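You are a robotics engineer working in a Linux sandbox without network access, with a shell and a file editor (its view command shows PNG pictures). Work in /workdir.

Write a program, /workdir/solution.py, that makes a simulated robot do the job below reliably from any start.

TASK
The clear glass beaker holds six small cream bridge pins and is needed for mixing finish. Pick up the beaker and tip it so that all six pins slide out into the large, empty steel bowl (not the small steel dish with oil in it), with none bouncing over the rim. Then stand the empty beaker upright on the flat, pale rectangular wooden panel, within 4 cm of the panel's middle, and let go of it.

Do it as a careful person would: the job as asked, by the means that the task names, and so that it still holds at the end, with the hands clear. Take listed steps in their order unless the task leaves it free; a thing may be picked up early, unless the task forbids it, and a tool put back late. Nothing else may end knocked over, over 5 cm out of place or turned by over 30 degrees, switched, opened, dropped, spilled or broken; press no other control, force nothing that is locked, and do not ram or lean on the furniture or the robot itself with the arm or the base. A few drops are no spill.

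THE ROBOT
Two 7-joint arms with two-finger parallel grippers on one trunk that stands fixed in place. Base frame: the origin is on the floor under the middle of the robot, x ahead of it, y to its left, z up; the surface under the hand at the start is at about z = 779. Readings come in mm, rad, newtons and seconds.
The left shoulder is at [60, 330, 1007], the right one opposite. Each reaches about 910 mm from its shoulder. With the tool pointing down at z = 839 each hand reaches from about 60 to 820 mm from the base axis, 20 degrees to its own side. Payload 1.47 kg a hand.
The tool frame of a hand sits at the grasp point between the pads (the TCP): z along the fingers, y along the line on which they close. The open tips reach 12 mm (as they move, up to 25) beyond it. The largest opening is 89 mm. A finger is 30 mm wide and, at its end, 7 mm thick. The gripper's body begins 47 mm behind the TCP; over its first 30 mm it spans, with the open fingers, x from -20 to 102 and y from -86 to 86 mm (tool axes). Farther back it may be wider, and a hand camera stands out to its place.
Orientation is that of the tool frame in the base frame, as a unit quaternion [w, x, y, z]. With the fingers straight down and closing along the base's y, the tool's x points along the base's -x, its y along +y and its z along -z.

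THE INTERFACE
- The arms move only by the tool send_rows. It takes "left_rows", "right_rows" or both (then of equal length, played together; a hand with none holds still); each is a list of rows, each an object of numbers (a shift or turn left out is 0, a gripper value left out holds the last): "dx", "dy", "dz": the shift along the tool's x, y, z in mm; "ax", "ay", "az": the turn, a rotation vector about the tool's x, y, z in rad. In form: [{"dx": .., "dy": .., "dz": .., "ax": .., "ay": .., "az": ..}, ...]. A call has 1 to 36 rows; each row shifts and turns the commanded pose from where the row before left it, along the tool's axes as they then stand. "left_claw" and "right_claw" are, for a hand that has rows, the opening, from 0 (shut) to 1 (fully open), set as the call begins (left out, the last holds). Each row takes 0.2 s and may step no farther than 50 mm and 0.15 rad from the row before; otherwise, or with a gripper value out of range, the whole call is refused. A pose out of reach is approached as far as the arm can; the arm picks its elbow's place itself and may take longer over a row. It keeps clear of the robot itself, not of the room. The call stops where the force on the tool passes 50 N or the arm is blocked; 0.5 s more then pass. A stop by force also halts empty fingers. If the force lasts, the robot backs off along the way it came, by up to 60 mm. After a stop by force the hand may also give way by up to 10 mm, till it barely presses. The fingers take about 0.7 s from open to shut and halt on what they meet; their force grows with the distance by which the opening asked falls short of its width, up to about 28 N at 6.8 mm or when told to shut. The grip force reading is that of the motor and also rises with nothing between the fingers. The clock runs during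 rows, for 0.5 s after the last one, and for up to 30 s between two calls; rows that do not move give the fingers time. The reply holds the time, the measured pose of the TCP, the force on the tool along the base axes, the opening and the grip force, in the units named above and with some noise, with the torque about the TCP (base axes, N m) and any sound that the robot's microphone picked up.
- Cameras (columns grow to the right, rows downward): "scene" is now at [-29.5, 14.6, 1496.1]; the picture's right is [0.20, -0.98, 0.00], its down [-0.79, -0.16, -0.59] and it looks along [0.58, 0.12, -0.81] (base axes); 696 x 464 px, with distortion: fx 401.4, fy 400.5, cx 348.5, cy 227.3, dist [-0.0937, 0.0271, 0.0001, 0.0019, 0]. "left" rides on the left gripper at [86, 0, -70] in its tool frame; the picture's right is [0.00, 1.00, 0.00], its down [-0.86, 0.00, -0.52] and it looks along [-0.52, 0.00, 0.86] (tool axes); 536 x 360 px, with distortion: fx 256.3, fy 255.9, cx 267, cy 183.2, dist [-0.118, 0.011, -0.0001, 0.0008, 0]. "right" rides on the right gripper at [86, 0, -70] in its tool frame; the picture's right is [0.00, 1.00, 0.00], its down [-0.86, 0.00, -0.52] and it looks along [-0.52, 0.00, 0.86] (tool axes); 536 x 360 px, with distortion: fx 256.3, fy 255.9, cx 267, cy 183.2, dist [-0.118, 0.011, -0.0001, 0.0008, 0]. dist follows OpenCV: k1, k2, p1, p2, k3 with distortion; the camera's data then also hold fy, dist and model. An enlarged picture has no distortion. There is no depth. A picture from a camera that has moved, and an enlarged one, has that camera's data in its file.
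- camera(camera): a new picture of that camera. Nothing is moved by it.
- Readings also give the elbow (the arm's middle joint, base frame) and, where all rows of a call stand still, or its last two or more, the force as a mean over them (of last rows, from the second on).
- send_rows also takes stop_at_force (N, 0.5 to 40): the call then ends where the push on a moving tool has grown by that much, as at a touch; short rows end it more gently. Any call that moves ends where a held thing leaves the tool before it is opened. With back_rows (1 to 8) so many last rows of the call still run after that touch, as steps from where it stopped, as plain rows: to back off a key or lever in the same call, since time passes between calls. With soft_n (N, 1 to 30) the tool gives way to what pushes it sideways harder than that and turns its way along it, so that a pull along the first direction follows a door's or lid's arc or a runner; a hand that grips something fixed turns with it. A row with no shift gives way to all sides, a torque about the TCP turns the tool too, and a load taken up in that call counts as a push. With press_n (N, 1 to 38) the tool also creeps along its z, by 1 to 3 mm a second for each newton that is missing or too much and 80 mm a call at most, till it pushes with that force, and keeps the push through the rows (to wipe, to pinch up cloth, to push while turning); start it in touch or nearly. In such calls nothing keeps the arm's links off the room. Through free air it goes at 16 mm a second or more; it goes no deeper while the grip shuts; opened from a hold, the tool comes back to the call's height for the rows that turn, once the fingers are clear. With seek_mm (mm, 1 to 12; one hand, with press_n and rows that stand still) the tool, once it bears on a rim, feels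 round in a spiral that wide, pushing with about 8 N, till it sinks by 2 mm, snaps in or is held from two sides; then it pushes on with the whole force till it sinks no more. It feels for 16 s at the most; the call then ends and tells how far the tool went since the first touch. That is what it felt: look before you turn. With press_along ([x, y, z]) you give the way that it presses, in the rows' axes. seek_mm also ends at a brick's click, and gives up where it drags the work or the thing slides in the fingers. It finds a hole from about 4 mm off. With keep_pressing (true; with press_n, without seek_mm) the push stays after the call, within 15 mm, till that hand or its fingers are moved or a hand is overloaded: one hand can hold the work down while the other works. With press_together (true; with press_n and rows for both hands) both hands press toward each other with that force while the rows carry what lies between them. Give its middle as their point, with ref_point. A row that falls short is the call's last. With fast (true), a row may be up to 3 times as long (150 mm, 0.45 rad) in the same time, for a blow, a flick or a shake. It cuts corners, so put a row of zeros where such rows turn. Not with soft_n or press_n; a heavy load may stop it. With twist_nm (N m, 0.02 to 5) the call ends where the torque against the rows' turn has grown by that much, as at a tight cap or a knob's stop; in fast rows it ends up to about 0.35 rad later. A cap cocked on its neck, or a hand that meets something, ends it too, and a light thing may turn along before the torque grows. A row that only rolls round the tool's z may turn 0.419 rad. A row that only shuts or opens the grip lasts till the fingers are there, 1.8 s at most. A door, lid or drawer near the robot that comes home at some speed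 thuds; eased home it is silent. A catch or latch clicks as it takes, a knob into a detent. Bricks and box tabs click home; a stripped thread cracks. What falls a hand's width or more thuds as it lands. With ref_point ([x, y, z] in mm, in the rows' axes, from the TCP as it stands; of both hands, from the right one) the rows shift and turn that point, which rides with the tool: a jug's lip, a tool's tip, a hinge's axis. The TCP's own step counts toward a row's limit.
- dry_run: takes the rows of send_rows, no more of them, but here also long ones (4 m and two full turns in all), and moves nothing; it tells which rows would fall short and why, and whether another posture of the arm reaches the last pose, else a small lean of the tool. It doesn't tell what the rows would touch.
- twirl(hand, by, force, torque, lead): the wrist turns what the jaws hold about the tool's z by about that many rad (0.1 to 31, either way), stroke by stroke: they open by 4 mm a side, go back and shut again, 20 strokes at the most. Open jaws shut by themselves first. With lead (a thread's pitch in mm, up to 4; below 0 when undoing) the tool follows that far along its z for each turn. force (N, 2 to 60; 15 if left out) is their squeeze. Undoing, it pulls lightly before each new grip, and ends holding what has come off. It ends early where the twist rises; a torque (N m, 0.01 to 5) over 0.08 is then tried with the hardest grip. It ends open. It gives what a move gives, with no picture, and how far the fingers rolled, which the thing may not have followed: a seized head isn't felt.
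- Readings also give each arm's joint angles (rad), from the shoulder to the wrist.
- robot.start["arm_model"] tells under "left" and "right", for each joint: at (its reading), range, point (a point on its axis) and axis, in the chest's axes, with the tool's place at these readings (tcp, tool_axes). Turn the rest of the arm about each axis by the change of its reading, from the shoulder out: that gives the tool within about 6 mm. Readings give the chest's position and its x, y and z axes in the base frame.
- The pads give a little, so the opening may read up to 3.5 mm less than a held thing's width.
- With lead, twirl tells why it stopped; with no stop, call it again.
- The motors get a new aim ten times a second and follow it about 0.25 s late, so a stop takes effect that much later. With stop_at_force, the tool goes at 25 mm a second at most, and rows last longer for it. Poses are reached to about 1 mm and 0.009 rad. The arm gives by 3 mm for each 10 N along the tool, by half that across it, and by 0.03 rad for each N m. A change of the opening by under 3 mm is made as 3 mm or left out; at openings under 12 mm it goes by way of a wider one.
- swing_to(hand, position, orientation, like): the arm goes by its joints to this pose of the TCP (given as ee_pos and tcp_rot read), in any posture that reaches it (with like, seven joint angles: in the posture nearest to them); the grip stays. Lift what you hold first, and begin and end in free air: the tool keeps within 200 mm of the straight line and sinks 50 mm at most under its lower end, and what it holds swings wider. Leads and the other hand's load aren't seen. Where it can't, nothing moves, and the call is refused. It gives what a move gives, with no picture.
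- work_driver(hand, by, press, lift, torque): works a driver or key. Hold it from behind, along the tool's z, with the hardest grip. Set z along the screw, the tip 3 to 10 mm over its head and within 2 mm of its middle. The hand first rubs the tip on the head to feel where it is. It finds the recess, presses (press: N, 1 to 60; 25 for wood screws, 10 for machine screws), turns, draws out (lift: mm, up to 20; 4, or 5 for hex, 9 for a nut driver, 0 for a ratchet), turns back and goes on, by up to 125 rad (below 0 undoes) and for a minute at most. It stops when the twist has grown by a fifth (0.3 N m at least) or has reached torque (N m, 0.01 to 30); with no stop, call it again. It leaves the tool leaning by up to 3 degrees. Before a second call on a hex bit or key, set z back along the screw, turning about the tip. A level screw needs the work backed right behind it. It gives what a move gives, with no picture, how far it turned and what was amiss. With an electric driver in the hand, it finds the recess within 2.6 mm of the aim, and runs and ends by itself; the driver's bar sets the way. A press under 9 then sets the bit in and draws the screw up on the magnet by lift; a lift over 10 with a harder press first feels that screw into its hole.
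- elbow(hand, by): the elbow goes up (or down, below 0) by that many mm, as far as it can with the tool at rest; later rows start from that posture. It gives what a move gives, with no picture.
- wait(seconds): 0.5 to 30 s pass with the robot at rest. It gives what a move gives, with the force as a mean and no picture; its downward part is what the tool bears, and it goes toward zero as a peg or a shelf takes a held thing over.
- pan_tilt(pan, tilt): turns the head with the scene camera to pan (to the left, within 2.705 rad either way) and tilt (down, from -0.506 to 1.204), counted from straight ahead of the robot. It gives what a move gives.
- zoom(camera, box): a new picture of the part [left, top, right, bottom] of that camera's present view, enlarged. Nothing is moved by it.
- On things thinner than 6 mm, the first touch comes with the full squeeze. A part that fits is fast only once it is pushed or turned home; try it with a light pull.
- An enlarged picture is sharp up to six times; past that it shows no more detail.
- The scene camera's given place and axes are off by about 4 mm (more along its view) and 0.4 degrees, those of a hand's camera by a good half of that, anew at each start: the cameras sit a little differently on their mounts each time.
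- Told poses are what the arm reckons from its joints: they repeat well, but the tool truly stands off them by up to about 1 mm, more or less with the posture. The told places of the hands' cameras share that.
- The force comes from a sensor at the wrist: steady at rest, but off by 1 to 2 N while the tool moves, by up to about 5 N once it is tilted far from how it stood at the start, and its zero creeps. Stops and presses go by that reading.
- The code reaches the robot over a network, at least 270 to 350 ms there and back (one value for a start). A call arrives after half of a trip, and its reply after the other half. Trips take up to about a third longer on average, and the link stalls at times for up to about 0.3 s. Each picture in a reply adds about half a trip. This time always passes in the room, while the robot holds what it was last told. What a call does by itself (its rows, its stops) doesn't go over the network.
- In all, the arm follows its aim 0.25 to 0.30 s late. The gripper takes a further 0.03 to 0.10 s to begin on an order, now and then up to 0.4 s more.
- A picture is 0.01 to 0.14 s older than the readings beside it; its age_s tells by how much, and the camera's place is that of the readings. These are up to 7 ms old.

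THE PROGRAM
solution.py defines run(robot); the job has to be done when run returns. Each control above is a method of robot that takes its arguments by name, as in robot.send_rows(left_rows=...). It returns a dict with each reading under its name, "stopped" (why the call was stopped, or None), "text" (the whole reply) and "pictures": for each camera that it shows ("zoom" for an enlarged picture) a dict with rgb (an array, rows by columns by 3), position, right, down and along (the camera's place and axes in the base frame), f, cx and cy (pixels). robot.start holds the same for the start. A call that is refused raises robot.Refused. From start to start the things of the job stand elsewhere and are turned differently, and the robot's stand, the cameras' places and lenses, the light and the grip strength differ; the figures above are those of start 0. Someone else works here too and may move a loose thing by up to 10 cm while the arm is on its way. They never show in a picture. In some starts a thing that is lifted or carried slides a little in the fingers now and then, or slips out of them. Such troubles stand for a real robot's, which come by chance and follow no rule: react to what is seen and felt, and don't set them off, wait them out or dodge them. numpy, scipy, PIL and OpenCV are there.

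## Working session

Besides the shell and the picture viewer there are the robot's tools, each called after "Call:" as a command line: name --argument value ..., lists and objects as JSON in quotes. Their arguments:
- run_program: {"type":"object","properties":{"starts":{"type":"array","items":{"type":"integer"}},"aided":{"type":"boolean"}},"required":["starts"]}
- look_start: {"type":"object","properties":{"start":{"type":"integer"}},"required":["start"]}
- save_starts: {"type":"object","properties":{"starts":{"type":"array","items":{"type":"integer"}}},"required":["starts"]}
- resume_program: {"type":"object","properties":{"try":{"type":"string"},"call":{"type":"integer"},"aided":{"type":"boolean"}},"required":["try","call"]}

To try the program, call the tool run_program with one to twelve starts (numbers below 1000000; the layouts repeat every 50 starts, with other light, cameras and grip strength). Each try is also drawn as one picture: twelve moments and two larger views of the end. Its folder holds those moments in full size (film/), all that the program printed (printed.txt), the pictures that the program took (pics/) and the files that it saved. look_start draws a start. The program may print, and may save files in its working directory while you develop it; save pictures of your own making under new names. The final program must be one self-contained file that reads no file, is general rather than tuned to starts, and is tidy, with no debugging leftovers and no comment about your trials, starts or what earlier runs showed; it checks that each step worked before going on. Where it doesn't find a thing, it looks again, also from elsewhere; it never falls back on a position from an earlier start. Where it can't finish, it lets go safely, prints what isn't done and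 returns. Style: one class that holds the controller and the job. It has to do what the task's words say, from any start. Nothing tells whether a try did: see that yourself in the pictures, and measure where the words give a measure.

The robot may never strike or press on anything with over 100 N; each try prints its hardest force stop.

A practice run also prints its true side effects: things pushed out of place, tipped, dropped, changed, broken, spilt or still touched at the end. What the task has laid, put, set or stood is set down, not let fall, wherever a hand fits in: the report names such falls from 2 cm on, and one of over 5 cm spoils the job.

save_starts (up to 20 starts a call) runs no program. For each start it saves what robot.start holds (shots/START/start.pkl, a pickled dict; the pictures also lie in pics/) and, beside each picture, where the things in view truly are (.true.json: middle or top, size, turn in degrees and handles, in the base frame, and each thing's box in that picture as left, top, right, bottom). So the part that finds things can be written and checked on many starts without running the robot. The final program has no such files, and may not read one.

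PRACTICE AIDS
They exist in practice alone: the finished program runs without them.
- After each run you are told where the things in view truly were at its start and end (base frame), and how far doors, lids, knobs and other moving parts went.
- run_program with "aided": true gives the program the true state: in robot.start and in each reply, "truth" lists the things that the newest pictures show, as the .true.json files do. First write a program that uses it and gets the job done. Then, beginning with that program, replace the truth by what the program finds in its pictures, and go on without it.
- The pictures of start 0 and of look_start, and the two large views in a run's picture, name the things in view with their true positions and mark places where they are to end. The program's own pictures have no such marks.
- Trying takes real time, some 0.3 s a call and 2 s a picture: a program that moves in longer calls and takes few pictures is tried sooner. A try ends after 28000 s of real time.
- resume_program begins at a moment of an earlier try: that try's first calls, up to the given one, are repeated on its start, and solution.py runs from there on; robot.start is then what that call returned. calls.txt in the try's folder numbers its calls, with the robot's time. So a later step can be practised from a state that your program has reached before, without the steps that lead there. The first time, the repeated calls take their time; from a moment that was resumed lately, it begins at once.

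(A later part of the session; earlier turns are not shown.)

Call:
resume_program --try "024_start439553" --call 61 --aided true

```text
start 439553: the program ran to its end; ended at 120 s after 0 calls; force stops 0; side effects: none; picture: runs/027_start439553/film.png
truly, at the start (base frame, mm): mixing beaker middle [445.0, -28.0, 827.0], turned -90.0 degrees; steel parts dish middle [576.0, -269.0, 800.0], turned 71.0 degrees; spruce panel middle [428.0, 307.0, 785.0], turned -76.0 degrees
truly, at the end (base frame, mm): mixing beaker middle [443.0, -27.0, 827.0], turned -90.0 degrees; steel parts dish middle [576.0, -269.0, 800.0], turned 71.0 degrees; bridge pin middle [552.0, -273.0, 796.0], turned 97.0 degrees; bridge pin middle [532.0, -269.0, 796.0], turned 13.0 degrees; bridge pin middle [578.0, -258.0, 796.0], turned 62.0 degrees; bridge pin middle [558.0, -249.0, 796.0], turned -102.0 degrees; bridge pin middle [568.0, -249.0, 796.0], turned -123.0 degrees; spruce panel middle [428.0, 307.0, 785.0], turned -76.0 degrees; spare rosewood fretboard middle [585.0, 60.0, 783.0], turned -90.0 degrees; bone saddle blank middle [623.0, -60.0, 781.0], turned -90.0 degrees; bone saddle blank middle [636.0, -63.0, 781.0], turned -90.0 degrees; bone saddle blank middle [650.0, -66.0, 781.0], turned -90.0 degrees; oil dish middle [715.0, -50.0, 791.0], turned -90.0 degrees; bench scale tare button middle [794.0, 30.0, 798.0], slid to -0.0 (shut 0.0, open 2.0); felt oiling pad middle [790.0, -40.0, 805.0], turned -90.0 degrees; felt waxing pad middle [810.0, 240.0, 805.0], turned -90.0 degrees
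truly, parts that move: bench scale tare button slides from 0 (shut) to 2 (open) mm: -0 at the start, -0 to -0 on the way, -0 at the end; vice jaw slides from 0 (shut) to 80 (open) mm: -0 at the start, -0 to -0 on the way, -0 at the end; vice screw bar turns from 0 (shut) to 200 (open) degrees: -0 at the start, -0 to -0 on the way, -0 at the end; top right small parts cabinet drawer slides from 0 (shut) to 125 (open) mm: 0 at the start, 0 to 0 on the way, 0 at the end; second right small parts cabinet drawer slides from 0 (shut) to 125 (open) mm: 0 at the start, 0 to 0 on the way, 0 at the end; top third small parts cabinet drawer slides from 0 (shut) to 125 (open) mm: 0 at the start, 0 to 0 on the way, 0 at the end; third right small parts cabinet drawer slides from 0 (shut) to 125 (open) mm: 0 at the start, 0 to 0 on the way, 0 at the end; second third small parts cabinet drawer slides from 0 (shut) to 125 (open) mm: 0 at the start, 0 to 0 on the way, 0 at the end
[463.1, 50.3, 942.0] [('mixing beaker', [443.0, -27.0, 827.0], 0)]
```

```bash
cd /workdir && cp job.py solution.py && cmp job.py solution.py && echo restored
```

```text
restored
```

```bash
cd /workdir && cmp solution.py runs/024_start9113/solution.py && echo "same as last tried" && grep -nE 'open\(|truth|pickle|start [0-9]' solution.py; wc -l solution.py
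```

```text
same as last tried
819 solution.py
```

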